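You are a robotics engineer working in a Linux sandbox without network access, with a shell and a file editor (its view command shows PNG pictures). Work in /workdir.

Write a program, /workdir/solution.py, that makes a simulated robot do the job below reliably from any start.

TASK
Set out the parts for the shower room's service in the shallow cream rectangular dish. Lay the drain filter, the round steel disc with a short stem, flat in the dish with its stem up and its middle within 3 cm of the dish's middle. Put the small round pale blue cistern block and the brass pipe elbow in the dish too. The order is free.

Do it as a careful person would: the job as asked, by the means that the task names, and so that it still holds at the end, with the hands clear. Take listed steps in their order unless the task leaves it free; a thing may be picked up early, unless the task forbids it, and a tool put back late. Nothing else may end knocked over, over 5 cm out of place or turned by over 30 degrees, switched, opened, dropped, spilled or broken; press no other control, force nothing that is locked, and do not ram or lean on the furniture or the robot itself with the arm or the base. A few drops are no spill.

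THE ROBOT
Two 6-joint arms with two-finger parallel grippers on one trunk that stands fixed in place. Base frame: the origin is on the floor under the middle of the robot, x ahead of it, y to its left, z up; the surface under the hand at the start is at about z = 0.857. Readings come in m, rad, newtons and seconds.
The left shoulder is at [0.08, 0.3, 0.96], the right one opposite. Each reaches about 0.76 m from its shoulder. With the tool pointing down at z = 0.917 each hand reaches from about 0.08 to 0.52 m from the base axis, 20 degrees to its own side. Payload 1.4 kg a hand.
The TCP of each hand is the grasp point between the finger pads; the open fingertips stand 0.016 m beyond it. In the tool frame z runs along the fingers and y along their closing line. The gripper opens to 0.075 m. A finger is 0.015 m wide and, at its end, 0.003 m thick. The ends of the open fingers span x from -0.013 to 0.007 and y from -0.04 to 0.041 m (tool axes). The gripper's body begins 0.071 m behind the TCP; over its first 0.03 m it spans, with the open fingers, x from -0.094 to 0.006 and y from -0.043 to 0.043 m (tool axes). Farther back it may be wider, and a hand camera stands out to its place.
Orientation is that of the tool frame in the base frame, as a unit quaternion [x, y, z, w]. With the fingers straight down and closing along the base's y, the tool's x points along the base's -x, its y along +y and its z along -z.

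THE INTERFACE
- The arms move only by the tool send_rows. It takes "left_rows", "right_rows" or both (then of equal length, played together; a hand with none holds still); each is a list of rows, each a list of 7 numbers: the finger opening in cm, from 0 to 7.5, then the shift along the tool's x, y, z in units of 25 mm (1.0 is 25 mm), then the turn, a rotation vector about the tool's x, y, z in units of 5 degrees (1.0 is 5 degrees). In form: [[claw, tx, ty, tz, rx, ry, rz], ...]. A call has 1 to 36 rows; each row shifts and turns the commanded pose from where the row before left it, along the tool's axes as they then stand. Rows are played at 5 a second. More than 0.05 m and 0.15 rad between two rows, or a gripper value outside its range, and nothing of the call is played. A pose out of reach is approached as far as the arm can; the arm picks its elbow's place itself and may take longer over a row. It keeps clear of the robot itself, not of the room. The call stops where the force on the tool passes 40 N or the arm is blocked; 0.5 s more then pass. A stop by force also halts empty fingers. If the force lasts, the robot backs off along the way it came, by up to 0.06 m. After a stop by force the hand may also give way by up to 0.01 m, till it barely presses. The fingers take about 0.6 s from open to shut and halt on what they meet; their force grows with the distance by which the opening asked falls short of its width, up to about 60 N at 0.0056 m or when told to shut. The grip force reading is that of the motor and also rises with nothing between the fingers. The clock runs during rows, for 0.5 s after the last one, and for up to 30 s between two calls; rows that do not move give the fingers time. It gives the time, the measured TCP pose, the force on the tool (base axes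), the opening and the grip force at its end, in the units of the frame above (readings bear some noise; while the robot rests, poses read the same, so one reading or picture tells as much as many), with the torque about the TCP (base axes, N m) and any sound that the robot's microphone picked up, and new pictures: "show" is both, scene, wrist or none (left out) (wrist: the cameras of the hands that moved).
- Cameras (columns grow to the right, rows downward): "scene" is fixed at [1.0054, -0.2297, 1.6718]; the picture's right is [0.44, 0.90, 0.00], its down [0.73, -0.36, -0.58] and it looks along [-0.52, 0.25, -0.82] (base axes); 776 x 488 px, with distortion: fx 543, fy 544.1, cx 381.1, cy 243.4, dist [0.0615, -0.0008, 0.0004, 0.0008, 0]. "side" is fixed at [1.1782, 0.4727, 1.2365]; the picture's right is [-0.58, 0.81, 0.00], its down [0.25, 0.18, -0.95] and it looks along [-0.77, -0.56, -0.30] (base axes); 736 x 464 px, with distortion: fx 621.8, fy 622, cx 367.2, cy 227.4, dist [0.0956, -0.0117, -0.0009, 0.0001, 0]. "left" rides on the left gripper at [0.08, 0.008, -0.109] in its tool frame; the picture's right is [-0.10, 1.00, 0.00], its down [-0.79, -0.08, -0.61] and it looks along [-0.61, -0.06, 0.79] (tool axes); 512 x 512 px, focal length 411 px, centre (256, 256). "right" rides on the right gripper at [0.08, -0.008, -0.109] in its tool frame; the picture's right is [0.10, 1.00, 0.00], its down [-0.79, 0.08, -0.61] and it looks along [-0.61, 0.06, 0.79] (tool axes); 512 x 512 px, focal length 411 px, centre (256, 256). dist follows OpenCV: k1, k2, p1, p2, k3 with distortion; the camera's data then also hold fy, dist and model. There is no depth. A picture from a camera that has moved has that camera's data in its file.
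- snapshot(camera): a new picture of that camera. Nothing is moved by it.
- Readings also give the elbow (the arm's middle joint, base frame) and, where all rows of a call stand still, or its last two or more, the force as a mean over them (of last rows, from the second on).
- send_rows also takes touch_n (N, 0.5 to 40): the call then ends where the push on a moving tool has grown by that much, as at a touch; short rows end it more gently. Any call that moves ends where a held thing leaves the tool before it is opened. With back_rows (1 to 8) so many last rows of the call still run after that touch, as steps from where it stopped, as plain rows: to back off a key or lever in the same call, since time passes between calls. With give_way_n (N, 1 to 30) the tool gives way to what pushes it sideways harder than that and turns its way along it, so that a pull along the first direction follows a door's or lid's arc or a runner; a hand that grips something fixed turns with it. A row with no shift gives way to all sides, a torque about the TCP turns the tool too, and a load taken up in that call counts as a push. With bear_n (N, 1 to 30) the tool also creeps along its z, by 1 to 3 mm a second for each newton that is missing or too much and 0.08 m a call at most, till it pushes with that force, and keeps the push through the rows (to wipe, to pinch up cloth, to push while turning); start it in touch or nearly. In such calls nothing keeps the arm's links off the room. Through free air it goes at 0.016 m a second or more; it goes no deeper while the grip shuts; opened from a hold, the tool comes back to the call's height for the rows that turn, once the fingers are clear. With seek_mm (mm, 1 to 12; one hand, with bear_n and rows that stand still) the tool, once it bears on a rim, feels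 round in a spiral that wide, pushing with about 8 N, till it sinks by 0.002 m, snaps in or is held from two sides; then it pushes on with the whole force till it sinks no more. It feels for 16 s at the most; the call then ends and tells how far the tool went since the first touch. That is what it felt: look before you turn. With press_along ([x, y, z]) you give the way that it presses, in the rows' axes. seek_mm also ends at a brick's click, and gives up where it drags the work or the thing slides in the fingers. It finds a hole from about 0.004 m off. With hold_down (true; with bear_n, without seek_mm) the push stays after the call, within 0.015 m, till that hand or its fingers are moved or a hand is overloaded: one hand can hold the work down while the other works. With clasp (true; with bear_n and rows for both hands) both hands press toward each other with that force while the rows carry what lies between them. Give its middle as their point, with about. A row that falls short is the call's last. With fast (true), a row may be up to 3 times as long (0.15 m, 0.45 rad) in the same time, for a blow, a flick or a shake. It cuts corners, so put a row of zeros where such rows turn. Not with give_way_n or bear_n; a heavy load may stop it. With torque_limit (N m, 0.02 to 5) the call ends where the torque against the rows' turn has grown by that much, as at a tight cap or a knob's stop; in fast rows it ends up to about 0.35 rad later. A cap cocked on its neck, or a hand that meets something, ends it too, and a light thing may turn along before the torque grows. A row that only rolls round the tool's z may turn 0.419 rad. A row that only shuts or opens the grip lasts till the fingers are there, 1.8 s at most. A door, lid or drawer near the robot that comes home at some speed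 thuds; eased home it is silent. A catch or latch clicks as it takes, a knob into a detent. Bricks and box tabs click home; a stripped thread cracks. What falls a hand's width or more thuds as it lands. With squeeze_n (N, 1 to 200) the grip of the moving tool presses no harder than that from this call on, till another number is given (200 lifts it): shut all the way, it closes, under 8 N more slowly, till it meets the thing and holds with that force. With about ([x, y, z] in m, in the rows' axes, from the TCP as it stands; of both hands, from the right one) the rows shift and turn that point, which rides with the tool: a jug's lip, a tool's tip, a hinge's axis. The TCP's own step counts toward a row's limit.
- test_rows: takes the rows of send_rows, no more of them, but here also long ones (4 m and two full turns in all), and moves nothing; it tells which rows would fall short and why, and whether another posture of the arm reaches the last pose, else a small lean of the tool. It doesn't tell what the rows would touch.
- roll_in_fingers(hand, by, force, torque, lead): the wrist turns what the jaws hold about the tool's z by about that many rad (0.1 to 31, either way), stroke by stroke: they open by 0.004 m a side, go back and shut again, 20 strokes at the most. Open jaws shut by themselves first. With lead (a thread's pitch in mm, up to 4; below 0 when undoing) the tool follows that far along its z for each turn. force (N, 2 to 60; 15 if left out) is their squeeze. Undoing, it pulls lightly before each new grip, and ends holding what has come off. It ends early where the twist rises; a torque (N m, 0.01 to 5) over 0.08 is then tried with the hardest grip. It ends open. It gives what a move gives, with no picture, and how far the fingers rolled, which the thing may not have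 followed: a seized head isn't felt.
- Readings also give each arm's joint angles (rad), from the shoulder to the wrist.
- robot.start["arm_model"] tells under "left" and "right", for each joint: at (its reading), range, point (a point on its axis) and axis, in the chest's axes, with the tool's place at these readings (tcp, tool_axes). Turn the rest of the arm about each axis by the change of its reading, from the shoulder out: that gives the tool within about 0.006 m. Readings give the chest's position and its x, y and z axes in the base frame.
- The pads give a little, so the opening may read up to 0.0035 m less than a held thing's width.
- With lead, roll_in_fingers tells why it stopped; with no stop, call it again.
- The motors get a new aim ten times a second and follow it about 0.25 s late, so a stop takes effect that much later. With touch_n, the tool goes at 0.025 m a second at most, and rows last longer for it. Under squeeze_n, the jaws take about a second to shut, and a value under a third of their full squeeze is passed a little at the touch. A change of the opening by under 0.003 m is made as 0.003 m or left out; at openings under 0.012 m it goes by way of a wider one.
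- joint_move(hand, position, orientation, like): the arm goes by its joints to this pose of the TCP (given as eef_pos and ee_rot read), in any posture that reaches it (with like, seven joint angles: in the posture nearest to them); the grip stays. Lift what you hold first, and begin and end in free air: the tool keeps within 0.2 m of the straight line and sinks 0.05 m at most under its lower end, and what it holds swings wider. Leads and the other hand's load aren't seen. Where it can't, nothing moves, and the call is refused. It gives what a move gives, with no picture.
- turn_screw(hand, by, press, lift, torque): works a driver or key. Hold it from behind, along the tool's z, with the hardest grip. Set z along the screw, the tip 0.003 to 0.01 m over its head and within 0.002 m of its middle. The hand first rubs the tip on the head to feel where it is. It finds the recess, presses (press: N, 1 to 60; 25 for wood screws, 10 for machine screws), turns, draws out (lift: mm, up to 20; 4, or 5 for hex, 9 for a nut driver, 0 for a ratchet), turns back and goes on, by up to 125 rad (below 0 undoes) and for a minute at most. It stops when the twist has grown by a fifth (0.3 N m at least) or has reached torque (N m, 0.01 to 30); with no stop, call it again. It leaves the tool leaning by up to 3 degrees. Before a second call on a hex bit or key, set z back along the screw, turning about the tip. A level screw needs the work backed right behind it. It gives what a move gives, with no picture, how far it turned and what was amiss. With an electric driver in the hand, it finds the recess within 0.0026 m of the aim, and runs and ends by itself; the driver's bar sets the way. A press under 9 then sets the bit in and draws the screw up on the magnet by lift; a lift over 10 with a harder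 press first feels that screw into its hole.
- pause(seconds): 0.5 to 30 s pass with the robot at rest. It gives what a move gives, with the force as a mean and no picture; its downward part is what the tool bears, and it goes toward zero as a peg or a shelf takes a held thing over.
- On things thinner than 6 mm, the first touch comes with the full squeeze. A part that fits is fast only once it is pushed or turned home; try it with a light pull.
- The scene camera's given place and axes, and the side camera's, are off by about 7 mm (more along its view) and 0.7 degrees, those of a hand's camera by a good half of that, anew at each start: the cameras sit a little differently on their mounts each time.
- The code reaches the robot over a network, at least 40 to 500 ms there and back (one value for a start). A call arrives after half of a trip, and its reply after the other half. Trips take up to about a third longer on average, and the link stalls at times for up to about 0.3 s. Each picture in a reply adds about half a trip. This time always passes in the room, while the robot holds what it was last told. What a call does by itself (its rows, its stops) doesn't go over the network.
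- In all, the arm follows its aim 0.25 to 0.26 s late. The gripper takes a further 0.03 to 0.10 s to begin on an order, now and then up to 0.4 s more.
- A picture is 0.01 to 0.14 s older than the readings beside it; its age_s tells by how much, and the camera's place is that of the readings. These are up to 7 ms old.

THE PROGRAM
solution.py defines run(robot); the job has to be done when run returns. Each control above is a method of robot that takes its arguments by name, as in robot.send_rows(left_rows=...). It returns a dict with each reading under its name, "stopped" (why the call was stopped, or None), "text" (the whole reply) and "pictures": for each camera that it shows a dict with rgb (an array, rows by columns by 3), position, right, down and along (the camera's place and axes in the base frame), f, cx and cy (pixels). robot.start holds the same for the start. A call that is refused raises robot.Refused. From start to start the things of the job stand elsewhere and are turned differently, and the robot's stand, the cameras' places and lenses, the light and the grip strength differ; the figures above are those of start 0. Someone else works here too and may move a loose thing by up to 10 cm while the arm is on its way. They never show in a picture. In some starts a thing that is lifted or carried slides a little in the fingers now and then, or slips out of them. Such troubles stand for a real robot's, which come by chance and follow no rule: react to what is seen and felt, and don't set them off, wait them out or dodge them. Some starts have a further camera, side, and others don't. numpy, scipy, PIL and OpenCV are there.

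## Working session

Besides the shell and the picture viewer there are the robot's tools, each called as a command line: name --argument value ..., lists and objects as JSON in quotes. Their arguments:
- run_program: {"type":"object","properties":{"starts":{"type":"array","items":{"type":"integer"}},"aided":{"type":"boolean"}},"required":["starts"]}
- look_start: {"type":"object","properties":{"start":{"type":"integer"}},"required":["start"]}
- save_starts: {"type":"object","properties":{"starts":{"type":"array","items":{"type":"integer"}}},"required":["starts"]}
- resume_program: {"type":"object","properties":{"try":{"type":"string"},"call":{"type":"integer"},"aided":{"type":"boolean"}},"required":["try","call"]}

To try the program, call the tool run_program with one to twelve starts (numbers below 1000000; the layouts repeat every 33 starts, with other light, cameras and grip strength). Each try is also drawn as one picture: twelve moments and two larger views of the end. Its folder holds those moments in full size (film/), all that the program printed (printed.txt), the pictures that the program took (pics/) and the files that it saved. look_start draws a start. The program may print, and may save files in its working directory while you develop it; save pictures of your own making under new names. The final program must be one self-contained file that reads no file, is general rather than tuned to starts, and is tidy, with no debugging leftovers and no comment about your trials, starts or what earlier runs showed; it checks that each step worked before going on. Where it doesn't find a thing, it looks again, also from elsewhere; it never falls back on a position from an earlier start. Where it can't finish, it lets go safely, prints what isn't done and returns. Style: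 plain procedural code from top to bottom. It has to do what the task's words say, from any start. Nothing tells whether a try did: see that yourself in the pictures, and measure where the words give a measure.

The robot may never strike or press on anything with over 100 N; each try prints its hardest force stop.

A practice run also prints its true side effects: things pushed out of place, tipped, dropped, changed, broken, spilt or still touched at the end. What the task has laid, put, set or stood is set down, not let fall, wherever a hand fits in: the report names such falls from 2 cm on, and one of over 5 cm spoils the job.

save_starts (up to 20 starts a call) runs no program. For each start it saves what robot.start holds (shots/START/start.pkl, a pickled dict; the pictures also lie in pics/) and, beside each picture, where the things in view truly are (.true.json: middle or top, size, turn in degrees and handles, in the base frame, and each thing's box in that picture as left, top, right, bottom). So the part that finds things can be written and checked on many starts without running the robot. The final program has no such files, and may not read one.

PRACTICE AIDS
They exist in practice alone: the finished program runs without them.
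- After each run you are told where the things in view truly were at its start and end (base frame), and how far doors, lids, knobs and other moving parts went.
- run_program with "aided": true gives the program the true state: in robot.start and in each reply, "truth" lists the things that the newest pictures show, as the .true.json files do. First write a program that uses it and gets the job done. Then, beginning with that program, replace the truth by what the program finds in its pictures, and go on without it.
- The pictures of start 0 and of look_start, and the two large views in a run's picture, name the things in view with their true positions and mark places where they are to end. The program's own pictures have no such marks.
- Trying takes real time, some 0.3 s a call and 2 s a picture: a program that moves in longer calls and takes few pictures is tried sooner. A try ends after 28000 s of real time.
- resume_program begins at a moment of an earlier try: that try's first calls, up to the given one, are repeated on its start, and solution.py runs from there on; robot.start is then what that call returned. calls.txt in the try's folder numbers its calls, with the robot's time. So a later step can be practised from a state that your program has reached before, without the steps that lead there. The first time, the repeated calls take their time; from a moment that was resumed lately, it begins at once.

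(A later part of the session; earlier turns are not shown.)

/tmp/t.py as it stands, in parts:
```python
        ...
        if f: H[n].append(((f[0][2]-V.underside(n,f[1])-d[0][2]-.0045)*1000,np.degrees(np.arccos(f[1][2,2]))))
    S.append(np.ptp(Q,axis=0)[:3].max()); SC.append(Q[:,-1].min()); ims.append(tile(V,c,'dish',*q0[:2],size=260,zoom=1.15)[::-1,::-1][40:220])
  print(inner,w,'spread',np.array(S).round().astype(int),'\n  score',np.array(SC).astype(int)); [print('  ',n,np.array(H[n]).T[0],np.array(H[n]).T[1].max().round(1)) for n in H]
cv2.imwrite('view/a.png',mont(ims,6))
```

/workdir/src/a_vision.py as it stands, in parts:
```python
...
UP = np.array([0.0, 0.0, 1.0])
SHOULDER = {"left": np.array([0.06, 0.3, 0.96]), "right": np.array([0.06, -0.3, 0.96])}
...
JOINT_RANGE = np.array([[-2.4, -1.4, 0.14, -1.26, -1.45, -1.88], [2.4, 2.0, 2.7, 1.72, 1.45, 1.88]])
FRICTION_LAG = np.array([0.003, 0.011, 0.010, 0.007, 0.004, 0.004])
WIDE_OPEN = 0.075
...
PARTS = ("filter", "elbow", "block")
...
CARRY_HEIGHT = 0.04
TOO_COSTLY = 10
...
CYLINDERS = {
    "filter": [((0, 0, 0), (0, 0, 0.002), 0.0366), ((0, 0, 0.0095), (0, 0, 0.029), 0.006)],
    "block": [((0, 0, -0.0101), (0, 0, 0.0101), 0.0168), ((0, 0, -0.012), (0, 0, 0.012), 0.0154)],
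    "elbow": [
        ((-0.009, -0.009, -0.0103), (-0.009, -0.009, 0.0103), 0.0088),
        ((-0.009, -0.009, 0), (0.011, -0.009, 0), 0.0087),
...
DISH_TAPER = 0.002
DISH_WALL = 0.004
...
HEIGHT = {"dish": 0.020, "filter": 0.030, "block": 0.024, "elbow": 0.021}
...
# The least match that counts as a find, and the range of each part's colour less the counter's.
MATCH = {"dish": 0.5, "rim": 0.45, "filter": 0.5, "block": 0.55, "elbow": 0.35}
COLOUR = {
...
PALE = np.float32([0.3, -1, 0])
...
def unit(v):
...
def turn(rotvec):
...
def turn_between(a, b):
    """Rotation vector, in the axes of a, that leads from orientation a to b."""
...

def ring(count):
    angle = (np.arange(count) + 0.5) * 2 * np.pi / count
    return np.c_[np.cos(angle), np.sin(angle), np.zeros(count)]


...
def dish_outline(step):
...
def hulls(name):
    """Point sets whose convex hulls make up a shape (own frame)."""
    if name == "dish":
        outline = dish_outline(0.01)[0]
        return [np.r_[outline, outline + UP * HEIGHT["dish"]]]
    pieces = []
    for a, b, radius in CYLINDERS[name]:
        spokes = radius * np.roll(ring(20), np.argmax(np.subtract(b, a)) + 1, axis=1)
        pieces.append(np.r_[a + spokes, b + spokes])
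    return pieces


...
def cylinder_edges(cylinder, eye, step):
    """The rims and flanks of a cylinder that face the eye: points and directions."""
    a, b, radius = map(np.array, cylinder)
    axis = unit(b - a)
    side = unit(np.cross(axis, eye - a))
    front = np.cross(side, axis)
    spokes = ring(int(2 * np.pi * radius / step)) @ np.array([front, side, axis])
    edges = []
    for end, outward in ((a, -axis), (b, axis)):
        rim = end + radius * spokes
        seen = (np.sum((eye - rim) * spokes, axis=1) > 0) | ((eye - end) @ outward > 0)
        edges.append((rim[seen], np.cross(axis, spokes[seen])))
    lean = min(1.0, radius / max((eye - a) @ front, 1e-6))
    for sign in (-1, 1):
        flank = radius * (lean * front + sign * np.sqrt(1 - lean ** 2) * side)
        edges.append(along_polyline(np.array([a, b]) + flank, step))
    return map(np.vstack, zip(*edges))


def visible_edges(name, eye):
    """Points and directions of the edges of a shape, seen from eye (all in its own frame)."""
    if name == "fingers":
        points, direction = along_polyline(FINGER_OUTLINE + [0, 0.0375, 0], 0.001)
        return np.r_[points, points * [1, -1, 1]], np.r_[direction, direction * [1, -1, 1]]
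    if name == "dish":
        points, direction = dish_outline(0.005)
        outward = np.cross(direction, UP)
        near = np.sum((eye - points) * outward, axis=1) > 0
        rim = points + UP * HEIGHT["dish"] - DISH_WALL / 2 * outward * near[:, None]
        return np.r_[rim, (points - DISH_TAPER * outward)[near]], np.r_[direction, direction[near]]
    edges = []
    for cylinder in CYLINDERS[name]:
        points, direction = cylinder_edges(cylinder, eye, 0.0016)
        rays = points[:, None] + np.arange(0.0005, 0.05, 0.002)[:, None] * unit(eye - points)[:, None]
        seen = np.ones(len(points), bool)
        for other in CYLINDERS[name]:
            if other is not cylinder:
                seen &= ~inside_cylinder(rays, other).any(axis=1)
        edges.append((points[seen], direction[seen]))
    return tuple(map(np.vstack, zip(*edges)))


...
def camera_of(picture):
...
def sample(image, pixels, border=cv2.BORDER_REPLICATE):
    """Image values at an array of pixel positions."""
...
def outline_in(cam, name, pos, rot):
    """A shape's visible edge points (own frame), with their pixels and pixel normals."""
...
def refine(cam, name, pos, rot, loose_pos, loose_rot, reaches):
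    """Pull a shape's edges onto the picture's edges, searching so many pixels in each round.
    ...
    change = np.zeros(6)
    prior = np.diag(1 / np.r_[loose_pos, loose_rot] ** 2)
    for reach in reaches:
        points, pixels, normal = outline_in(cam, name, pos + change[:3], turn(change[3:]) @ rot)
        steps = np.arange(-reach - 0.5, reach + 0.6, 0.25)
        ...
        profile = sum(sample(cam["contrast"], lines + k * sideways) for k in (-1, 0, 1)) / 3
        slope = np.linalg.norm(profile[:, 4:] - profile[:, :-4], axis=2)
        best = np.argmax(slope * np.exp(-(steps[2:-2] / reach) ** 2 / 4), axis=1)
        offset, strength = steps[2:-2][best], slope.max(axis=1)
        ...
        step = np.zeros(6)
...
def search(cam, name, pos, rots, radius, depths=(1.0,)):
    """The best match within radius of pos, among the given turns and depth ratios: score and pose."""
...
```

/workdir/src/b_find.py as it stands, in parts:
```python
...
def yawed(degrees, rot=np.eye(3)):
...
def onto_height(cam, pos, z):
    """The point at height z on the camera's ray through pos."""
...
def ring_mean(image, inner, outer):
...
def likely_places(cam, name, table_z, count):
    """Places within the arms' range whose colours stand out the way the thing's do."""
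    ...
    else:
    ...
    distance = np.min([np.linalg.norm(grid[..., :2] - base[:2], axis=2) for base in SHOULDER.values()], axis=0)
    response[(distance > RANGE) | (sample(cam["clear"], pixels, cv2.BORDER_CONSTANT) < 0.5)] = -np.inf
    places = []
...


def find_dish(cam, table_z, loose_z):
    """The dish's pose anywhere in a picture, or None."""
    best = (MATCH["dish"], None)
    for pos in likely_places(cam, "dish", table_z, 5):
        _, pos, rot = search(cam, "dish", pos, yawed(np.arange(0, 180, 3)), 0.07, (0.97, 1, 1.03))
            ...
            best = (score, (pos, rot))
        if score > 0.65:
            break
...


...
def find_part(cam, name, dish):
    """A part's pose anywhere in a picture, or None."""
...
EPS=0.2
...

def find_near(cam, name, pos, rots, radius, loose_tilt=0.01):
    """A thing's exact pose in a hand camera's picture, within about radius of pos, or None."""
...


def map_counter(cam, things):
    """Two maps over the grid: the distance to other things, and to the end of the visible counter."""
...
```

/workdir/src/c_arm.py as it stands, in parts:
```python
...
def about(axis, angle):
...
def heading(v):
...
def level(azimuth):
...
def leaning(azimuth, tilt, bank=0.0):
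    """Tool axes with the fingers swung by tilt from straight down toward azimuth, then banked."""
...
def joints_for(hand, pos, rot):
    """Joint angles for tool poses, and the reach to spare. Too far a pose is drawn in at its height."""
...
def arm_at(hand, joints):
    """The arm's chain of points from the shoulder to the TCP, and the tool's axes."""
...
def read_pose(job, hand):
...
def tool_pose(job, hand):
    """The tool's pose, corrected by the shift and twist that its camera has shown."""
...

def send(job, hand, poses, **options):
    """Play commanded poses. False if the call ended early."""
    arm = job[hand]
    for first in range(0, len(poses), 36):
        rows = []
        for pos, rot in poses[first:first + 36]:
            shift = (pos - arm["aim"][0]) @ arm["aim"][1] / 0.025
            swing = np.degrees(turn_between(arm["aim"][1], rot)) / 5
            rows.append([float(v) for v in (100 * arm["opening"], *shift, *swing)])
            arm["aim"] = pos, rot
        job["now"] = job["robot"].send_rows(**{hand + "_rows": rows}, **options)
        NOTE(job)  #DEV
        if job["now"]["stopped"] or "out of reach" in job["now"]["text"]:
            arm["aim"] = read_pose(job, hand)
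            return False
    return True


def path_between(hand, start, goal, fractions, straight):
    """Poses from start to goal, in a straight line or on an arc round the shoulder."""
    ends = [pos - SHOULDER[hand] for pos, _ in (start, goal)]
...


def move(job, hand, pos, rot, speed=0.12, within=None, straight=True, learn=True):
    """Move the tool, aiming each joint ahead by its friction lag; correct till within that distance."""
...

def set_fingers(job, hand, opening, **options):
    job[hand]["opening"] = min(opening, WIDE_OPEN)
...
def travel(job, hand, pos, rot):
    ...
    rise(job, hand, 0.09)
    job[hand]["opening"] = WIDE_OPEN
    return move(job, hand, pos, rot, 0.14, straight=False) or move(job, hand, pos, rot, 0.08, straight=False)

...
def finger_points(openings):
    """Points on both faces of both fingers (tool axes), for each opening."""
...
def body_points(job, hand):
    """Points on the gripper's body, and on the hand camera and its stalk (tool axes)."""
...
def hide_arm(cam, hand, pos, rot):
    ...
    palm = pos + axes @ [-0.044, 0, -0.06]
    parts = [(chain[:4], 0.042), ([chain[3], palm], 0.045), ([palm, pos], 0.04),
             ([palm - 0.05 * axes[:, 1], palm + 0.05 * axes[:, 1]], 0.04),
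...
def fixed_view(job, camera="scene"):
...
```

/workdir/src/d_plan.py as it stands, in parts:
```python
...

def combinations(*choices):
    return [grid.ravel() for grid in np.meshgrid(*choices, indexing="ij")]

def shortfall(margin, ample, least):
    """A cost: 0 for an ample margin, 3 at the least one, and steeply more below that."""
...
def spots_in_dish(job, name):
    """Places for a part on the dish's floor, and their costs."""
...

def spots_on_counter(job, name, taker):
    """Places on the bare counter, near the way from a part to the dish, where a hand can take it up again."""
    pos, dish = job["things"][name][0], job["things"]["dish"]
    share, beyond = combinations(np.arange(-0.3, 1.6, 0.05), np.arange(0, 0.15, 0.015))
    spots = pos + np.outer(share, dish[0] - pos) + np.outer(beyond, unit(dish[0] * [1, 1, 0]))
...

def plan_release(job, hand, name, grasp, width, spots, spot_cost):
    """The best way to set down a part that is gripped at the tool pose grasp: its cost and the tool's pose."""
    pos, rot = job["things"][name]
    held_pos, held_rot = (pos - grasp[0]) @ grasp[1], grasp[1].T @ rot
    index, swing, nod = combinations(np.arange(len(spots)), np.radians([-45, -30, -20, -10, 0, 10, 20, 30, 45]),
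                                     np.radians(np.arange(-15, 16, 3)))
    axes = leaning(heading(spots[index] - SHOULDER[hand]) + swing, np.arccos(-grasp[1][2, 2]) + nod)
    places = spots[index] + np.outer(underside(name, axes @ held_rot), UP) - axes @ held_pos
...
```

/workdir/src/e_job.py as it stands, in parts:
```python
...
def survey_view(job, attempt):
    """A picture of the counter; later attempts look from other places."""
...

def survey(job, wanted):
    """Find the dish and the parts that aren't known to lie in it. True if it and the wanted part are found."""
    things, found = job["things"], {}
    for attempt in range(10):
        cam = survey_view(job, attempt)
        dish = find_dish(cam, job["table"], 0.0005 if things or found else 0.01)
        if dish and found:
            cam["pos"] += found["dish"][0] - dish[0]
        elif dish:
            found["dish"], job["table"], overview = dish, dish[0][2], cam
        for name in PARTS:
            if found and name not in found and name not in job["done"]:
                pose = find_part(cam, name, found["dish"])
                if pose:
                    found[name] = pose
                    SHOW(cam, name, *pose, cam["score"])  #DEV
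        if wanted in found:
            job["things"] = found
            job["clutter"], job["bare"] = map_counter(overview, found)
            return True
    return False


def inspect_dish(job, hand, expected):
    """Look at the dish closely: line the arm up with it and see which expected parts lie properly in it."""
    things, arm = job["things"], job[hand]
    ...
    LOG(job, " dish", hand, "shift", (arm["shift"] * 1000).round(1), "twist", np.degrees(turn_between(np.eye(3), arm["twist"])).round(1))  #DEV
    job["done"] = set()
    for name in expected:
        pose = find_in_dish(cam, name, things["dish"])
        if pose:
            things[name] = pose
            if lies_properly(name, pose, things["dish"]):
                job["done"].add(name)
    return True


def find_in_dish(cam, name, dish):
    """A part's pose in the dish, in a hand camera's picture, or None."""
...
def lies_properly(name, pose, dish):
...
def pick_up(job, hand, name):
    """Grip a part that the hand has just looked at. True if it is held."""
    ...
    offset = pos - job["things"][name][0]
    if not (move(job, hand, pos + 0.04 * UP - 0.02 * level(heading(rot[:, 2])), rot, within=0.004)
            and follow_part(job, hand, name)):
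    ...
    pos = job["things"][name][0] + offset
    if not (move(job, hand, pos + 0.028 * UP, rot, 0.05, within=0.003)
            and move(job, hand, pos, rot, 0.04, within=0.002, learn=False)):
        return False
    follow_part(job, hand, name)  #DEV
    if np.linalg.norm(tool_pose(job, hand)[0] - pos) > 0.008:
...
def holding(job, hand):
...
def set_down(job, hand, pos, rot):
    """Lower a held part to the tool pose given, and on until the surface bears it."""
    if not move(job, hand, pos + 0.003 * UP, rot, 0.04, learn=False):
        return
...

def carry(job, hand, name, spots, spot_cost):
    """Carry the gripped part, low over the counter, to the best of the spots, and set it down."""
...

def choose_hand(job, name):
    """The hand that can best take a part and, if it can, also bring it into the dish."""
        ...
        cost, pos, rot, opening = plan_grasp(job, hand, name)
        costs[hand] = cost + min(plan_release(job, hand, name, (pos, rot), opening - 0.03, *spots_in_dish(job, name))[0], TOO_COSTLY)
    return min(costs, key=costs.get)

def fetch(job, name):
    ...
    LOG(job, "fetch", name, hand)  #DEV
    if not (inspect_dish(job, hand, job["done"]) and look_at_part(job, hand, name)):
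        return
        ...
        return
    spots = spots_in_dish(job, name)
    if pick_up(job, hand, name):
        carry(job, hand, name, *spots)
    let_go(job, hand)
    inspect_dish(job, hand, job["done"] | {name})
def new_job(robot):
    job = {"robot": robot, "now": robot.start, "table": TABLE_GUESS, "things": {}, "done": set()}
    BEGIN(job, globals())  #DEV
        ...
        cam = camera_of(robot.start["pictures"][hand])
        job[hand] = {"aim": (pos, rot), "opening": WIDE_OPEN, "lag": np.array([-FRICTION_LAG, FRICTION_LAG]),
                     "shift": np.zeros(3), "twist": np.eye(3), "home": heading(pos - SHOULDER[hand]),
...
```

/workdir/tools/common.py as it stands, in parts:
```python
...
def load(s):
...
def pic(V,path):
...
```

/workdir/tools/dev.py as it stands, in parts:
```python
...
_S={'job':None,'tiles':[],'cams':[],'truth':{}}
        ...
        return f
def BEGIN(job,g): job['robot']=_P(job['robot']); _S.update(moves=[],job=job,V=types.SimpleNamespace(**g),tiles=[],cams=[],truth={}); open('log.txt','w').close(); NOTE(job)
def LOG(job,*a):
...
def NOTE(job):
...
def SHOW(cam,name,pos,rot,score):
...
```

```bash
cd /workdir; export OMP_NUM_THREADS=1 OPENBLAS_NUM_THREADS=1; python3 - <<'E'
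s=open('src/a_vision.py').read()
a=s.index('    if name == "dish":\n        points, direction = dish_outline(0.005)'); b=s.index('    edges = []\n    for cylinder in CYLINDERS[name]')
s=s[:a]+'''    if name in ("dish", "rim"):
        points, direction = dish_outline(0.005)
        outward = np.cross(direction, UP)
        near = np.sum((eye - points) * outward, axis=1) > 0
        top = points + UP * HEIGHT["dish"]
        if name == "rim":
            return np.r_[top - 0.0005 * outward, (top - DISH_WALL * outward)[~near]], np.r_[direction, -direction[~near]]
        top -= DISH_WALL / 2 * outward * near[:, None]
        return np.r_[top, (points - DISH_TAPER * outward)[near]], np.r_[direction, direction[near]]
'''+s[b:]
s=s.replace('''    """Points and directions of the edges of a shape, seen from eye (all in its own frame)."""''','''    """Points and directions of the edges of a shape, seen from eye (all in its own frame).

    "rim" is the dish's pale top alone; its edges run so that the pale side is on their left."""''')
s=s.replace('''        slope = np.linalg.norm(profile[:, 4:] - profile[:, :-4], axis=2)
''','''        slope = profile[:, 4:] - profile[:, :-4]
        slope = np.maximum(slope @ PALE, 0) if name == "rim" else np.linalg.norm(slope, axis=2)
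''')
open('src/a_vision.py','w').write(s)
s=open('src/b_find.py').read()
a=s.index('EPS=0.2'); b=s.index('def find_near')
s=s[:a]+'''EPS=0.2
INNER=0
def rim_match(cam, pos, rot):
    """How sharply the picture pales across the edges of a placed dish's rim."""
    _, pixels, normal = outline_in(cam, "rim", pos, rot)
    step = (sample(cam["contrast"], pixels + normal) - sample(cam["contrast"], pixels - normal)) @ PALE
    return np.mean(sample(cam["clear"], pixels, cv2.BORDER_CONSTANT) * step / np.hypot(step, EPS))


def find_rim(cam, pos, rot):
    """The dish's exact pose near the given one in a hand camera's picture, or None."""
    best = (-1, None)
    across = unit(np.cross(pos - cam["pos"], UP))
    for pitch, depth in zip(*combinations([-0.05, 0, 0.05], [0.9, 0.95, 1, 1.05, 1.1])):
        _, *pose = search(cam, "dish", pos, yawed([-4, 0, 4], turn(pitch * across) @ rot), 0.06, [depth])
        pose = refine(cam, "rim", *pose, [0.03] * 3, [0.05, 0.05, 0.1], (16, 12, 8, 5, 3, 2, 2)[INNER:])
        score = rim_match(cam, *pose)
        if score > best[0]:
            best = (score, pose)
    SHOW(cam, "dish", *best[1], best[0])  #DEV
    return best[1] if best[0] > MATCH["rim"] else None


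'''+s[b:]
open('src/b_find.py','w').write(s)
d=open('src/d_plan.py').read()
a=d.index('def combinations'); b=d.index('def shortfall'); comb=d[a:b]; open('src/d_plan.py','w').write(d[:a]+d[b:])
s=open('src/a_vision.py').read(); open('src/a_vision.py','w').write(s.replace('def ring(',comb+'def ring('))
E
time (python3 /tmp/t.py "[(0,0,.1),(2,.4,.15)]" & python3 /tmp/t.py "[(0,1,.2),(0,.4,.15)]"; wait)
```

```text
0 0 spread [ 0  0  0  0  0  0  0  0  0  0 11  0  0  0  0  0  0  0  0  0  0  0  0  0] 
  score [76 82 55 59 52 45 78 81 63 57 52 61 63 53 58 69 56 52 48 49 49 48 55 81]
   filter [-1.1 -1.2 -1.4 -1.1 -2.1 -1.7 -5.1 -2.  -1.8 -1.6 -1.1 -0.6 27.  -2.3  1.4] 4.1
   elbow [ 1.2  1.3 -1.2] 0.2
   block [-2.7 -3.7 -3.6] 0.2
2 0.4 spread [ 0  3 11 10 17 49  2  0  0  0  0  0  0  1  0  8 11 14  4  6  0  0  7  5] 
  score [81 77 53 54 25 32 74 79 70 67 67 66 63 64 66 43 23 35 46 53 58 58 55 73]
   filter [-0.6  4.1  3.8 -1.3 -1.  -2.1 -1.6 -1.1 -1.9 -1.3 -1.3 -5.  -0.4 -2.1  1.2] 6.0
   elbow [ 7.5  1.1 -0.6] 0.2
   block [ 3.7 -4.7 -3.8] 0.3
0 1 spread [ 0  3  0  0  0  0  0  0  0  0 11  0  0  0  0  0 37  9  0  0  0  0  0  0] 
  score [78 79 72 75 61 62 82 79 75 72 61 70 65 72 74 66 38 51 59 65 66 64 66 81]
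   filter [-3.2 -0.5 -1.4 -1.  -2.1 -1.6 -5.4 -1.9 -1.4 -1.1 16.  -0.5 -2.1  1.2] 3.9
   elbow [1.2 1.3 2.4] 0.2
   block [-2.7 -4.7 -3.5] 0.2
0 0.4 spread [ 3  3  0  0  0  0  0  0  0  0 11  0  0  0  0  0 37  0  0  0  0  0  0  0] 
  score [75 77 66 69 57 57 80 79 71 67 57 66 63 64 67 66 36 60 56 59 59 58 62 80]
   filter [-3.  -0.4 -1.2 -1.  -2.  -1.7 -5.3 -1.8 -1.3 -1.5 17.  -0.6 -2.1  1.3] 4.1
   elbow [0.9 1.  3. ] 0.2
   block [-2.6 -4.6 -3.7] 0.2
real	1m34.028s
user	2m59.498s
sys	0m0.462s
```

```bash
cd /workdir; export OMP_NUM_THREADS=1 OPENBLAS_NUM_THREADS=1; sed -i 's/(16, 12, 8, 5, 3, 2, 2)\[INNER:\]/(24, 16, 12, 8, 5, 3, 2, 2)/' src/b_find.py; sed -i 's/size=260,zoom=1.15)\[::-1,::-1\]\[40:220\]/size=380,zoom=1.15)[::-1,::-1][60:320]/; s/mont(ims,6)/mont([ims[k] for k in (0,3,9,10,11,15,16,17,18,21,22,23)],4)/' /tmp/t.py; python3 /tmp/t.py "[(0,.3,.15)]"
```

```text
0 0.3 spread [ 0  0  0  0  0  0  0  0  0  0 11  0  0  1  0  0  0  0  0  0  0  0  0  0] 
  score [72 75 63 65 55 54 78 78 67 64 55 63 61 60 63 65 55 57 53 55 55 54 60 79]
   filter [-3.  -0.5 -1.2 -1.  -2.  -1.7 -5.2 -2.  -1.4 -1.5 -1.1 -0.4 -2.2  1.3] 1.5
   elbow [ 1.1  1.2 -0.7] 0.2
   block [-2.7 -4.7 -3.7] 0.1
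```

View /workdir/view/a.png

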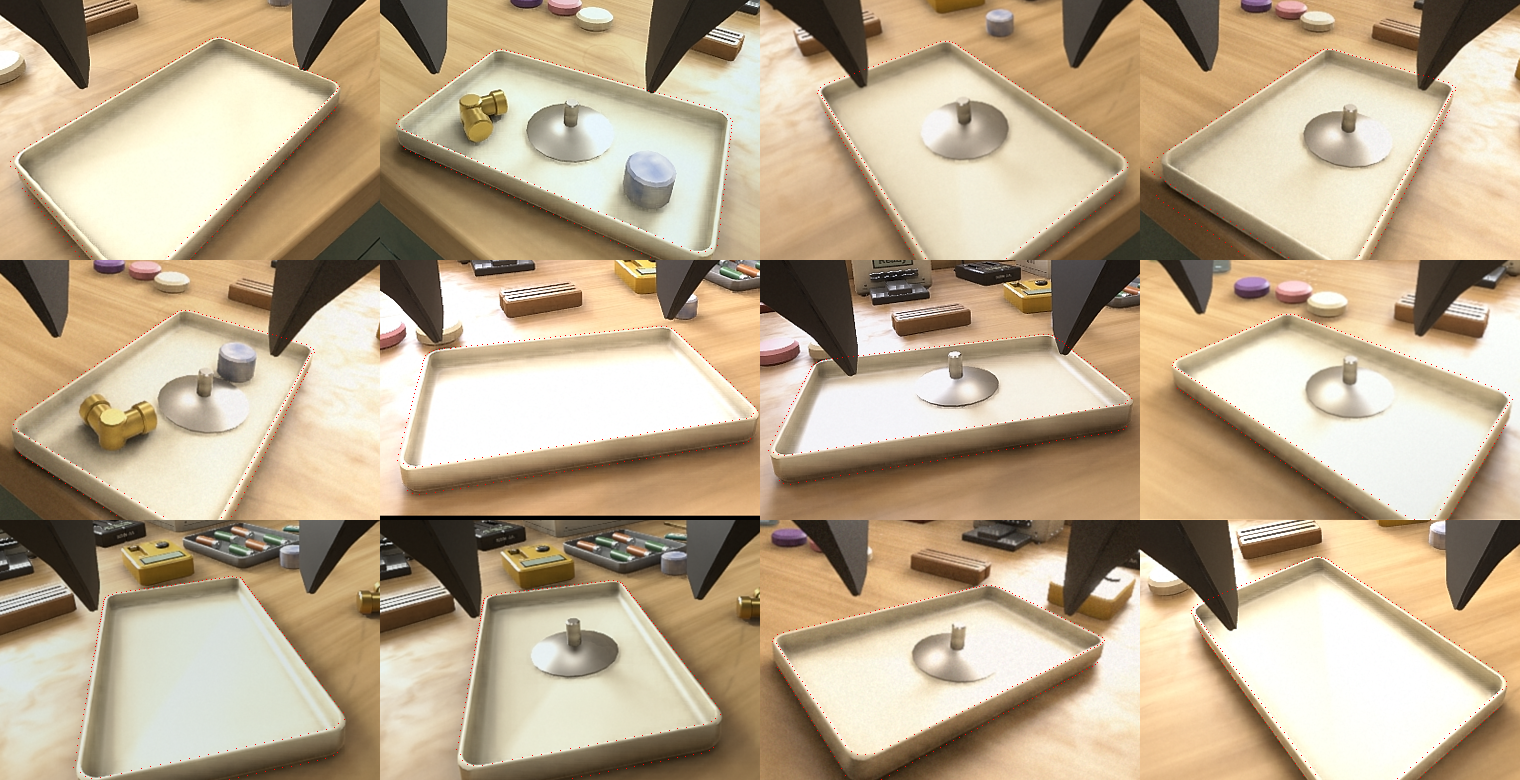

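```bash
cd /workdir; export OMP_NUM_THREADS=1 OPENBLAS_NUM_THREADS=1; python3 - <<'E'
s=open('src/b_find.py').read()
s=s.replace('''        pose = refine(cam, "rim", *pose, [0.03] * 3, [0.05, 0.05, 0.1], (24, 16, 12, 8, 5, 3, 2, 2))
        score = rim_match(cam, *pose)
        if score > best[0]:
            best = (score, pose)
''','''        for reaches in ((24, 16, 12, 8, 5, 3, 2, 2), (9, 7, 5, 3, 2, 2)):
            pose = refine(cam, "rim", *rough, [0.03] * 3, [0.05, 0.05, 0.1], reaches)
            score = rim_match(cam, *pose)
            if score > best[0]:
                best = (score, pose)
''').replace('_, *pose = search','_, *rough = search').replace("EPS=0.2\nINNER=0\n","").replace("step, EPS)","step, 0.15)")
open('src/b_find.py','w').write(s)
s=open('src/a_vision.py').read()
s=s.replace("0.0168), ((0, 0, -0.012), (0, 0, 0.012), 0.0154)","0.0166), ((0, 0, -0.012), (0, 0, 0.012), 0.0153)")
open('src/a_vision.py','w').write(s)
E
python3 /tmp/t.py "[(0,.3,.15)]" & 
grep -v "move\|dish\|release" runs/007_start0/log.txt | sed -n '17,36p' | cut -c1-130; grep -v "move\|release" runs/007_start4/log.txt | sed -n '21,30p' | cut -c1-130
cat > /tmp/lag.py <<'E'
import sys; sys.path[:0]=['/workdir/tools','/workdir/src']
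from common import *
import c_arm as V
np.set_printoptions(suppress=True,linewidth=200,precision=1)
for f in sorted(glob.glob(sys.argv[1]+'/moves.pkl')):
    M=pickle.load(open(f,'rb'))
    for h in('left','right'):
        A=np.array([V.joints_for(h,*m[0][h][0])[0] for m in M]); Q=np.array([V.joints_for(h,*V.read_pose({'now':m[1]},h))[0] for m in M]); held=np.array([m[0][h][1]==0 for m in M])[1:]
        dq=np.diff(Q,axis=0); L=(A-Q)[1:]*1000; out=''
        if (np.abs(dq).max(1)>.01).sum()<8: continue
        for j in range(6):
            for sg in(-1,1):
                k=(sg*dq[:,j]>.01)&~held; out+=f'{np.median(L[k,j]):4.0f}±{L[k,j].std():<2.0f}'
            out+=' |'
        print(f[5:15],h[0],out)
J=np.array([m[1][h+'_joint angles'] for m in M])[:,[0,1,3,4,5,6]]; print(np.std(J-Q,0)*1000,np.std(J+Q,0)*1000)
E
python3 /tmp/lag.py 'runs/007*' 2>/dev/null; wait
```

```text
43  lies filter [-20.3 -16.2  23.3] above 15.4 tilt 5.4
47   see 9 elbow [ 0.502 -0.264  0.87 ] 0.66
47   see 10 block [ 0.746 -0.202  0.872] 0.85
73   see 11 filter [ 0.659 -0.007  0.864] 0.56
73  grasp left filter cost 0.7 az 0.0 tilt 56.0 hi 0 sh 0.0 open 0.046 grip 8 spare 0.017
73  grasp right filter cost 0.2 az -16.0 tilt 54.0 hi 0 sh 0.0 open 0.046 grip 6 spare 0.022
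73 fetch filter right
81   see 13 filter [ 0.654 -0.006  0.867] 0.71
81  grasp right filter cost 0.0 az 0.0 tilt 47.0 hi 0 sh 0.0 open 0.046 grip 8 spare 0.02
81  grasp right filter cost 0.0 az 0.0 tilt 47.0 hi 0 sh 0.0 open 0.046 grip 8 spare 0.02
83   see 14 filter [ 0.633 -0.01   0.879] 0.1
83  follow filter None
87   see 16 filter [0.656 0.067 0.865] 0.64
87  lies filter [ 57.9 -10.5   4.8] above -0.9 tilt 1.9
91   see 17 filter [0.655 0.067 0.864] 0.5
91   see 18 elbow [ 0.502 -0.264  0.87 ] 0.66
91   see 19 block [ 0.746 -0.202  0.872] 0.85
91  grasp left filter cost 0.1 az 0.0 tilt 50.0 hi 0 sh 0.0 open 0.046 grip 8 spare 0.027
91  grasp right filter cost 0.7 az -8.0 tilt 56.0 hi 0 sh 0.0 open 0.046 grip 7 spare 0.018
91 fetch filter left
42  lies filter [  1.3 -15.4   5.2] above -0.1 tilt 1.2
59   see 9 elbow [0.064 0.219 0.874] 0.61
59   see 10 block [0.227 0.181 0.876] 0.76
59  grasp left elbow cost 0.3 az 9.0 tilt 20.0 hi 0 sh 0.0 open 0.074 grip 0 spare 0.032
59  grasp right elbow cost 0.0 az 13.0 tilt 40.0 hi 0 sh 0.0 open 0.074 grip 0 spare 0.13
59 fetch elbow left
73   see 11 dish [0.348 0.426 0.841] 0.15
78   see 12 elbow [ 0.301 -0.565  0.874] 0.63
78   see 13 block [ 0.464 -0.603  0.876] 0.77
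78  grasp left elbow cost 729.3 az -2.0 tilt 58.0 hi 0 sh 0.006 open 0.074 grip 0 spare -0.173
007_start0 l   -4±2    1±2  | -12±5   14±7  | -11±10   3±7  |  -1±6    5±7  |  -2±1   -1±2  |  -3±4    2±2  |
007_start0 r   -4±2    3±1  |  -9±5   17±9  | -15±16   2±11 |   2±8   11±11 |  -4±3    4±2  |  -4±3    2±4  |
007_start1 l   -4±2    5±1  | -13±6   13±5  |  -4±8    8±6  |  -5±4    7±2  |   0±0    6±0  |  -1±2    4±0  |
007_start1 r   -5±1    4±2  | -10±5   13±7  |  -9±10  -6±16 |  -1±10  11±8  |  -3±2    0±2  |  -5±1    1±2  |
007_start4 l   -5±15   3±2  |  -5±3    7±4  |  -9±4    4±5  |   6±2    9±3  | -11±11   6±1  | -13±15   4±1  |
007_start4 r   -4±2    3±2  |  -7±6   10±3  | -12±8   -0±5  |  -1±7    9±6  |  -6±3    3±2  |  -3±2    3±2  |
[0.6 1.  1.3 1.  1.2 1. ] [798.8 632.8 550.8 839.8 180.8 234.7]
0 0.3 spread [0 0 0 0 0 0 0 0 0 0 0 0 0 1 0 0 0 0 0 0 0 0 0 0] 
  score [78 81 63 65 55 54 78 78 68 64 64 63 61 60 63 65 55 57 53 55 55 54 60 79]
   filter [-0.5 -0.5 -1.2 -1.  -2.  -1.7 -1.2 -2.  -1.3  0.3 -1.1 -0.4 -2.2  1.3] 1.5
   elbow [1.1 1.  2.9] 0.2
   block [-1.1 -2.7 -1. ] 0.1
```

```bash
cd /workdir; python3 tools/mont.py view/b.png 3 520 327 $(ls runs/007_start4/pics/*scene.png | sed -n 2,4p) $(ls runs/007_start0/pics/*scene.png | sed -n 3,5p)
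```

```text
(no output)
```

View /workdir/view/b.png

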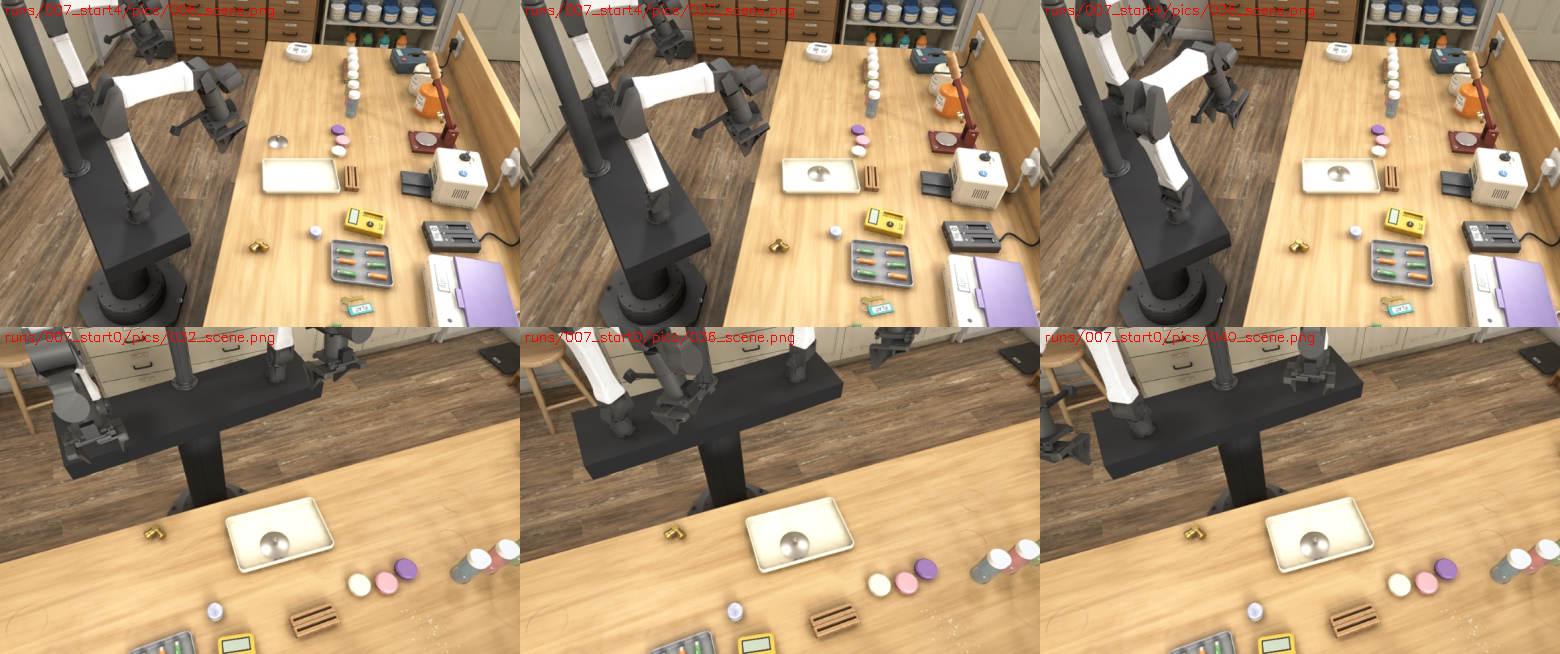

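```bash
cd /workdir; export OMP_NUM_THREADS=1 OPENBLAS_NUM_THREADS=1; cat > /tmp/d.py <<'E'
import sys; sys.path[:0]=['/workdir/tools','/workdir/src']
from common import *
import c_arm as V
np.set_printoptions(suppress=True,linewidth=200,precision=3)
c=pic(V,'runs/007_start4/pics/031_scene')
for p in V.likely_places(c,'dish',.864,8):
    s,q,R=V.search(c,'dish',p,V.yawed(np.arange(0,180,3)),.07,(0.97,1,1.03)); print(p,round(s,2),q)
X=[];Y=[]
for f in sorted(glob.glob('runs/007*/moves.pkl')):
    M=pickle.load(open(f,'rb'))
    for h in('left','right'):
        A=np.array([V.joints_for(h,*m[0][h][0])[0] for m in M]); Q=np.array([V.joints_for(h,*V.read_pose({'now':m[1]},h))[0] for m in M]); P=np.array([m[1][h+'_eef_pos'] for m in M])
        for i in range(1,len(M)):
            if .008<np.linalg.norm(P[i]-P[i-1])<.07 and M[i][0][h][1]>0 and M[i-1][0][h][1]>0 and 'start1' in f: print(h[0],((P[i]-P[i-1])*1000).round(),((Q[i]-Q[i-1])[1:4]*1000).round(),'lag',((A[i]-Q[i])[1:4]*1000).round(),Q[i][1:4].round(2),((M[i][0][h][0][0]-P[i])*1000).round(1))
E
python3 /tmp/d.py
```

```text
Traceback (most recent call last):
  File "/tmp/d.py", line 5, in <module>
    c=pic(V,'runs/007_start4/pics/031_scene')
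  File "/workdir/tools/common.py", line 47, in pic
    d=json.load(open(path+'.json')); d['rgb']=cv2.imread(path+'.png')[...,::-1]; return V.camera_of(d)
                ~~~~^^^^^^^^^^^^^^
FileNotFoundError: [Errno 2] No such file or directory: 'runs/007_start4/pics/031_scene.json'
```

```bash
cd /workdir; export OMP_NUM_THREADS=1 OPENBLAS_NUM_THREADS=1; f=$(ls runs/007_start4/pics/*scene.png | sed -n 3p); sed -i "s#runs/007_start4/pics/031_scene#${f%.png}#" /tmp/d.py; python3 /tmp/d.py
```

```text
[0.279 0.429 0.864] 0.49 [0.289 0.464 0.812]
[0.372 0.417 0.864] 0.37 [0.335 0.452 0.788]
[0.453 0.417 0.864] 0.4 [0.473 0.445 0.803]
[0.318 0.36  0.864] 0.46 [0.28  0.42  0.837]
[0.405 0.345 0.864] 0.37 [0.453 0.386 0.844]
[ 0.684 -0.891  0.864] 0.38 [ 0.675 -0.94   0.842]
[ 0.507 -0.36   0.864] 0.77 [ 0.559 -0.391  0.868]
[ 0.597 -0.414  0.864] 0.76 [ 0.541 -0.408  0.892]
l [ 42.  16. -36.] [ -35.  286. -493.] lag [-13.   9. -13.] [0.57 1.2  0.68] [1.  2.5 5. ]
l [20.  5. -8.] [ 82. -94.   2.] lag [ 14. -14.   7.] [0.65 1.11 0.68] [ 1.2  1.1 -3.5]
l [  1.  -3. -28.] [ 32.  61. -92.] lag [11.  8. -5.] [0.69 1.17 0.58] [-2.1 -1.3 -8.1]
l [ 1. -0. 52.] [ -17. -175.  189.] lag [-20.  -4.   4.] [0.81 0.74 0.86] [ 0.4 -0.2 12.6]
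r [ 0. -0. 64.] [ -41. -197.  238.] lag [-12.  -6.   4.] [0.43 1.19 1.52] [0.7 0.4 5.1]
r [ 17.   1. -11.] [ 136. -214.   78.] lag [ 24. -27.  19.] [1.12 0.4  0.77] [-0.1 -1.5 -7.1]
r [  2.   1. -25.] [  -3.  112. -119.] lag [ 24. -16.   8.] [1.11 0.51 0.65] [-0.1 -1.1 -9.8]
r [ 1. -1. 60.] [ -70. -127.  193.] lag [-14. -10.  10.] [0.64 1.13 0.51] [ 0.1  1.2 10.4]
r [18.  6. -7.] [ 196. -353.  153.] lag [27. -9.  9.] [1.24 0.17 0.75] [ -2.   -0.  -16.3]
r [ -4.  -2. -27.] [ 13.  55. -28.] lag [ 14. -46.  19.] [1.26 0.23 0.72] [2.7 0.4 6.8]
r [ 3.  3. 33.] [-19. -65.  38.] lag [ 2.  1. -2.] [1.24 0.16 0.76] [-0.2 -0.3 -1.9]
r [ -2.  -2. -33.] [ 30.  44. -36.] lag [  3. -26.  16.] [1.27 0.21 0.72] [ 1.3 -1.6  6.1]
r [  0.   1. -10.] [ -47.  149. -123.] lag [-9. -8. -1.] [1.22 0.36 0.6 ] [2.2 0.2 9.5]
r [-0. -1. 45.] [  35. -253.  230.] lag [ 12. -20.  15.] [1.13 0.29 0.84] [-0.6  0.7 -2.3]
```

```bash
cd /workdir; export OMP_NUM_THREADS=1 OPENBLAS_NUM_THREADS=1; python3 - <<'E'
s=open('src/a_vision.py').read()
s=s.replace("FRICTION_LAG = np.array([0.003, 0.011, 0.010, 0.007, 0.004, 0.004])","FRICTION_LAG = np.array([0.0035, 0.011, 0.007, 0.005, 0.003, 0.003])")
s=s.replace('"dish": 0.5, "rim": 0.45','"dish": 0.55, "rim": 0.4')
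open('src/a_vision.py','w').write(s)

s=open('src/b_find.py').read()
s=s.replace('''    if name == "dish":
        response = ring_mean(2 * bright - yellow, 0, 0.065)
''','''    shown = sample(cam["clear"], pixels, cv2.BORDER_CONSTANT) > 0.5
    if name == "dish":
        tone = 2 * bright - yellow
        response = ring_mean(np.where(shown, tone, np.median(tone)), 0, 0.065)
''').replace('''(sample(cam["clear"], pixels, cv2.BORDER_CONSTANT) < 0.5)] = -np.inf''','''~shown] = -np.inf''').replace('"dish", table_z, 5)','"dish", table_z, 10)').replace("if score > 0.65:","if score > 0.7:")
open('src/b_find.py','w').write(s)

c=open('src/c_arm.py').read()
a=c.index('def send('); b=c.index('def path_between')
c=c[:a]+'''def send(job, hand, poses, **options):
    """Play commanded poses. False if the call ended early."""
    arm, rows = job[hand], []
    for pos, rot in poses:
        shift, swing = pos - arm["aim"][0], turn_between(arm["aim"][1], rot)
        count = int(max(np.linalg.norm(shift) / 0.048, np.linalg.norm(swing) / 0.145)) + 1
        for axes in arm["aim"][1] @ turn(np.outer(np.arange(count), swing / count)):
            row = (100 * arm["opening"], *(shift @ axes / count / 0.025), *np.degrees(swing / count / 5))
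            rows.append([float(value) for value in row])
        arm["aim"] = pos, rot
    for first in range(0, len(rows), 36):
        job["now"] = job["robot"].send_rows(**{hand + "_rows": rows[first:first + 36]}, **options)
        NOTE(job)  #DEV
        if job["now"]["stopped"] or "out of reach" in job["now"]["text"]:
            arm["aim"] = read_pose(job, hand)
            return False
    return True


'''+c[b:]
a=c.index('def move('); b=c.index('def set_fingers')
c=c[:a]+'''def move(job, hand, pos, rot, speed=0.12, straight=True):
    """Move the tool smoothly, aiming each joint ahead by its friction lag. False if it was stopped."""
    arm = job[hand]
    start, goal = read_pose(job, hand), (pos - arm["shift"], rot @ arm["twist"].T)
    length = max(np.linalg.norm(goal[0] - start[0]), 0.3 * np.linalg.norm(turn_between(start[1], goal[1])))
    fractions = (1 - np.cos(np.linspace(0, np.pi, int(5 * length / speed) + 3))) / 2
    places, turns = path_between(hand, start, goal, fractions, straight)
    way, poses = np.zeros(6), []
    for step, joints in zip(np.diff(joints_for(hand, places, turns)[0], axis=0),
                            joints_for(hand, places[1:] + arm["bias"], turns[1:])[0]):
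        way = np.clip(way + step / 0.002, -1, 1)
        chain, axes = arm_at(hand, np.clip(joints + way * FRICTION_LAG, *JOINT_RANGE))
        poses.append((chain[-1], axes))
    return send(job, hand, poses)


def move_exactly(job, hand, pos, rot, speed, within):
    """Move the tool and aim further by what it falls short, till it is within that distance."""
    for _ in range(4):
        if not move(job, hand, pos, rot, speed):
            return False
        miss = pos - tool_pose(job, hand)[0]
        LOG(job, "   move", hand, pos.round(3), (-miss * 1000).round(1), (job[hand]["bias"] * 1000).round(1))  #DEV
        job[hand]["bias"] = np.clip(job[hand]["bias"] + 0.7 * miss, -0.008, 0.008)
        if np.linalg.norm(miss) < within:
            break
    return True


'''+c[b:]
c=c.replace('''    job[hand]["opening"] = WIDE_OPEN
    return move''','''    job[hand]["opening"], job[hand]["bias"] = WIDE_OPEN, np.zeros(3)
    return move''').replace("(chain[:4], 0.042)","(chain[:4], 0.05)")
open('src/c_arm.py','w').write(c)

e=open('src/e_job.py').read()
e=e.replace('''"lag": np.array([-FRICTION_LAG, FRICTION_LAG]),''','''"bias": np.zeros(3),''')
a=e.index('def survey(job'); b=e.index('def inspect_dish')
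e=e[:a]+'''def survey(job, wanted):
    """Find the dish and the parts that aren't known to lie in it. True if it and the wanted part are found."""
    found = {}
    for attempt in range(10):
        cam = survey_view(job, attempt)
        dish = find_dish(cam, job["table"], 0.0005 if job["things"] or found else 0.01)
        if dish and not found:
            found = {"dish": dish, **{name: job["things"][name] for name in job["in_dish"]}}
            job["table"], overview = dish[0][2], cam
        elif dish and np.linalg.norm(found["dish"][0] - dish[0]) < 0.1:
            cam["pos"] += found["dish"][0] - dish[0]
        for name in PARTS:
            if found and name not in found:
                pose = find_part(cam, name, found["dish"])
                if pose:
                    found[name] = pose
                    SHOW(cam, name, *pose, cam["score"])  #DEV
        if wanted in found:
            job["things"] = found
            job["clutter"], job["bare"] = map_counter(overview, found)
            return True
    return False


'''+e[b:]
e=e.replace('''    job["done"] = set()
    for name in expected:
        pose = find_in_dish(cam, name, things["dish"])
        if pose:
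            things[name] = pose
            if lies_properly(name, pose, things["dish"]):
                job["done"].add(name)
    return True
''','''    poses = {name: find_in_dish(cam, name, things["dish"]) for name in expected}
    job["in_dish"] = {name for name in expected if poses[name]}
    things.update({name: poses[name] for name in job["in_dish"]})
    job["done"] = {name for name in job["in_dish"] if lies_properly(name, poses[name], things["dish"])}
    return True
''')
e=e.replace('inspect_dish(job, hand, job["done"]','inspect_dish(job, hand, job["in_dish"]').replace('"things": {}, "done"','"things": {}, "in_dish": set(), "done"')
e=e.replace('''move(job, hand, pos + 0.04 * UP - 0.02 * level(heading(rot[:, 2])), rot, within=0.004)''','''move_exactly(job, hand, pos + 0.04 * UP - 0.02 * level(heading(rot[:, 2])), rot, 0.1, 0.01)''')
e=e.replace('''    if not (move(job, hand, pos + 0.028 * UP, rot, 0.05, within=0.003)
            and move(job, hand, pos, rot, 0.04, within=0.002, learn=False)):
        return False
''','''    for above, within in ((0.028, 0.005), (0.01, 0.005), (0, 0.003)):
        if not move_exactly(job, hand, pos + above * UP, rot, 0.04, within):
            return False
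''')
e=e.replace("rot, 0.04, learn=False)","rot, 0.04)")
a=e.index('def carry('); b=e.index('def choose_hand')
e=e[:a]+'''def dish_has_moved(job):
    """See by the fixed camera whether the dish was moved; if so, note where it and its contents are now."""
    cam, things = fixed_view(job), job["things"]
    centre, axes = things["dish"]
    score, pos, rot = search(cam, "dish", centre, yawed(np.arange(-45, 46, 3), axes), 0.11, (0.95, 1, 1.05))
    pos, rot = refine(cam, "dish", onto_height(cam, pos, centre[2]), rot, [0.02, 0.02, 1e-4], [1e-5, 1e-5, 0.1], (3, 2))
    LOG(job, " dishcheck", ((pos - centre) * 1000).round(), round(score, 2), round(search(cam, "dish", centre, yawed([-2, 0, 2], axes), 0.01)[0], 2))  #DEV
    if score < 0.12 + max(0.25, search(cam, "dish", centre, yawed(np.arange(-4, 5), axes), 0.01)[0]):
        return False
    for name in job["in_dish"] | {"dish"}:
        things[name] = pos + rot @ axes.T @ (things[name][0] - centre), rot @ axes.T @ things[name][1]
    return True


def carry(job, hand, name):
    """Carry the gripped part low over the counter and set it down: in the dish, or else for the other hand."""
    start, axes = tool_pose(job, hand)
    held, width = held_pose(job, name, start, axes), job["now"][hand + "_opening"]
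    if not (move_exactly(job, hand, start + CARRY_HEIGHT * UP, axes, 0.05, 0.005) and holding(job, hand)):
        return
    for _ in range(3):
        cost, pos, rot = plan_release(job, hand, name, axes, held, width, *spots_in_dish(job, name))
        if cost > TOO_COSTLY:
            _, pos, rot = plan_release(job, hand, name, axes, held, width, *spots_on_counter(job, name))
        if not (move_exactly(job, hand, pos + CARRY_HEIGHT * UP, rot, 0.08, 0.005) and holding(job, hand)):
            return
        if not dish_has_moved(job):
            break
    set_down(job, hand, pos, rot)


'''+e[b:]
e=e.replace('''        costs[hand] = cost + min(plan_release(job, hand, name, (pos, rot), opening - 0.03, *spots_in_dish(job, name))[0], TOO_COSTLY)
''','''        held = held_pose(job, name, pos, rot)
        release = plan_release(job, hand, name, rot, held, opening - 0.03, *spots_in_dish(job, name))
        costs[hand] = cost + min(release[0], TOO_COSTLY)
''')
e=e.replace('''    spots = spots_in_dish(job, name)
    if pick_up(job, hand, name):
        carry(job, hand, name, *spots)
''','''    if pick_up(job, hand, name):
        carry(job, hand, name)
''')
open('src/e_job.py','w').write(e)

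d=open('src/d_plan.py').read()
d=d.replace('''def spots_on_counter(job, name, taker):
    """Places on the bare counter, near the way from a part to the dish, where a hand can take it up again."""
    pos, dish = job["things"][name][0], job["things"]["dish"]
''','''def spots_on_counter(job, name):
    """Places on the bare counter where the hand nearest to the dish can take a part over, and their costs."""
    pos, dish = job["things"][name][0], job["things"]["dish"]
    taker = min(SHOULDER, key=lambda hand: np.linalg.norm(dish[0] - SHOULDER[hand]))
''')
d=d.replace('''def plan_release(job, hand, name, grasp, width, spots, spot_cost):
    """The best way to set down a part that is gripped at the tool pose grasp: its cost and the tool's pose."""
    pos, rot = job["things"][name]
    held_pos, held_rot = (pos - grasp[0]) @ grasp[1], grasp[1].T @ rot
''','''def held_pose(job, name, pos, rot):
    """A part's pose in the axes of a tool that grips it at the given pose."""
    return (job["things"][name][0] - pos) @ rot, rot.T @ job["things"][name][1]


def plan_release(job, hand, name, grasp_rot, held, width, spots, spot_cost):
    """The best way to set a held part down on one of the spots: its cost and the tool's pose."""
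    held_pos, held_rot = held
''').replace("np.arccos(-grasp[1][2, 2])","np.arccos(-grasp_rot[2, 2])")
open('src/d_plan.py','w').write(d)
s=open('tools/dev.py').read()
s=s.replace("def BEGIN(job,g): ","import atexit\ndef _dump(): pickle.dump(_S['moves'],open('moves.pkl','wb')); pickle.dump(_S['cams'],open('cams.pkl','wb'))\ndef BEGIN(job,g): atexit.register(_dump); ")
open('tools/dev.py','w').write(s)
E
python3 tools/build.py
cat > /tmp/reach.py <<'E'
import sys; sys.path[:0]=['/workdir/tools','/workdir/src']
from common import *
import e_job as V
d,T,t=load(0); job={'now':d}
for h in V.SHOULDER:
    pos,rot=V.read_pose(job,h); cam=V.camera_of(d['pictures'][h]); job[h]={'camera_box':((cam["pos"] - pos) @ rot, rot.T @ cam["rot"])}
h='right'; B=V.body_points(job,h); F=V.finger_points([0.])[0]
for bank in (0,15,25,35,45,55,65,75,90):
  out=''
  for sg in (1,-1):
    best=None
    for tilt in range(40,90):
        R=V.leaning(0.,np.radians(tilt))@V.about(2,np.radians(sg*bank)); f=F@R.T; tips=f[F[:,2]>.015]; tip=tips[np.argmin(tips[:,2])]
        if (B@R.T)[:,2].min()-tip[2]+.024<.010 or f[:,2].min()<tip[2]-1e-4: break
        r=np.arange(.6,.82,.001); P=np.c_[.06+r,-.3+0*r,.881+0*r]-tip; J,sp=V.joints_for(h,P,np.broadcast_to(R,(len(r),3,3))); k=np.sum(sp>0)-1; best=(tilt,round(r[k],3),J[k].round(2).tolist())
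    out+=str(best)
  print('roll',bank,out)
E
python3 /tmp/reach.py | sed 's/np.float64//g'
```

```text
1110 lines
roll 0 (59, (0.718), [0.0, 1.29, 0.19, 0.63, -0.0, 0.0])(59, (0.718), [0.0, 1.29, 0.19, 0.63, -0.0, 0.0])
roll 15 (59, (0.719), [-0.02, 1.3, 0.18, 0.64, -0.02, 0.25])(60, (0.722), [0.02, 1.29, 0.2, 0.6, 0.02, -0.25])
roll 25 (59, (0.72), [-0.03, 1.29, 0.2, 0.62, -0.03, 0.42])(62, (0.731), [0.03, 1.32, 0.18, 0.56, 0.03, -0.42])
roll 35 (61, (0.73), [-0.05, 1.33, 0.17, 0.58, -0.04, 0.59])(65, (0.743), [0.04, 1.35, 0.17, 0.48, 0.04, -0.59])
roll 45 (64, (0.742), [-0.06, 1.35, 0.19, 0.49, -0.05, 0.76])(69, (0.756), [0.06, 1.38, 0.2, 0.36, 0.05, -0.77])
roll 55 (67, (0.754), [-0.07, 1.39, 0.17, 0.41, -0.06, 0.93])(72, (0.766), [0.07, 1.43, 0.17, 0.29, 0.06, -0.94])
roll 65 (71, (0.766), [-0.07, 1.43, 0.18, 0.29, -0.07, 1.11])(71, (0.766), [0.07, 1.43, 0.18, 0.29, 0.07, -1.11])
roll 75 (70, (0.767), [-0.08, 1.44, 0.18, 0.31, -0.08, 1.28])(70, (0.767), [0.08, 1.44, 0.18, 0.31, 0.08, -1.28])
roll 90 (69, (0.77), [-0.08, 1.45, 0.17, 0.31, -0.08, 1.54])(69, (0.77), [0.08, 1.45, 0.17, 0.31, 0.08, -1.54])
```

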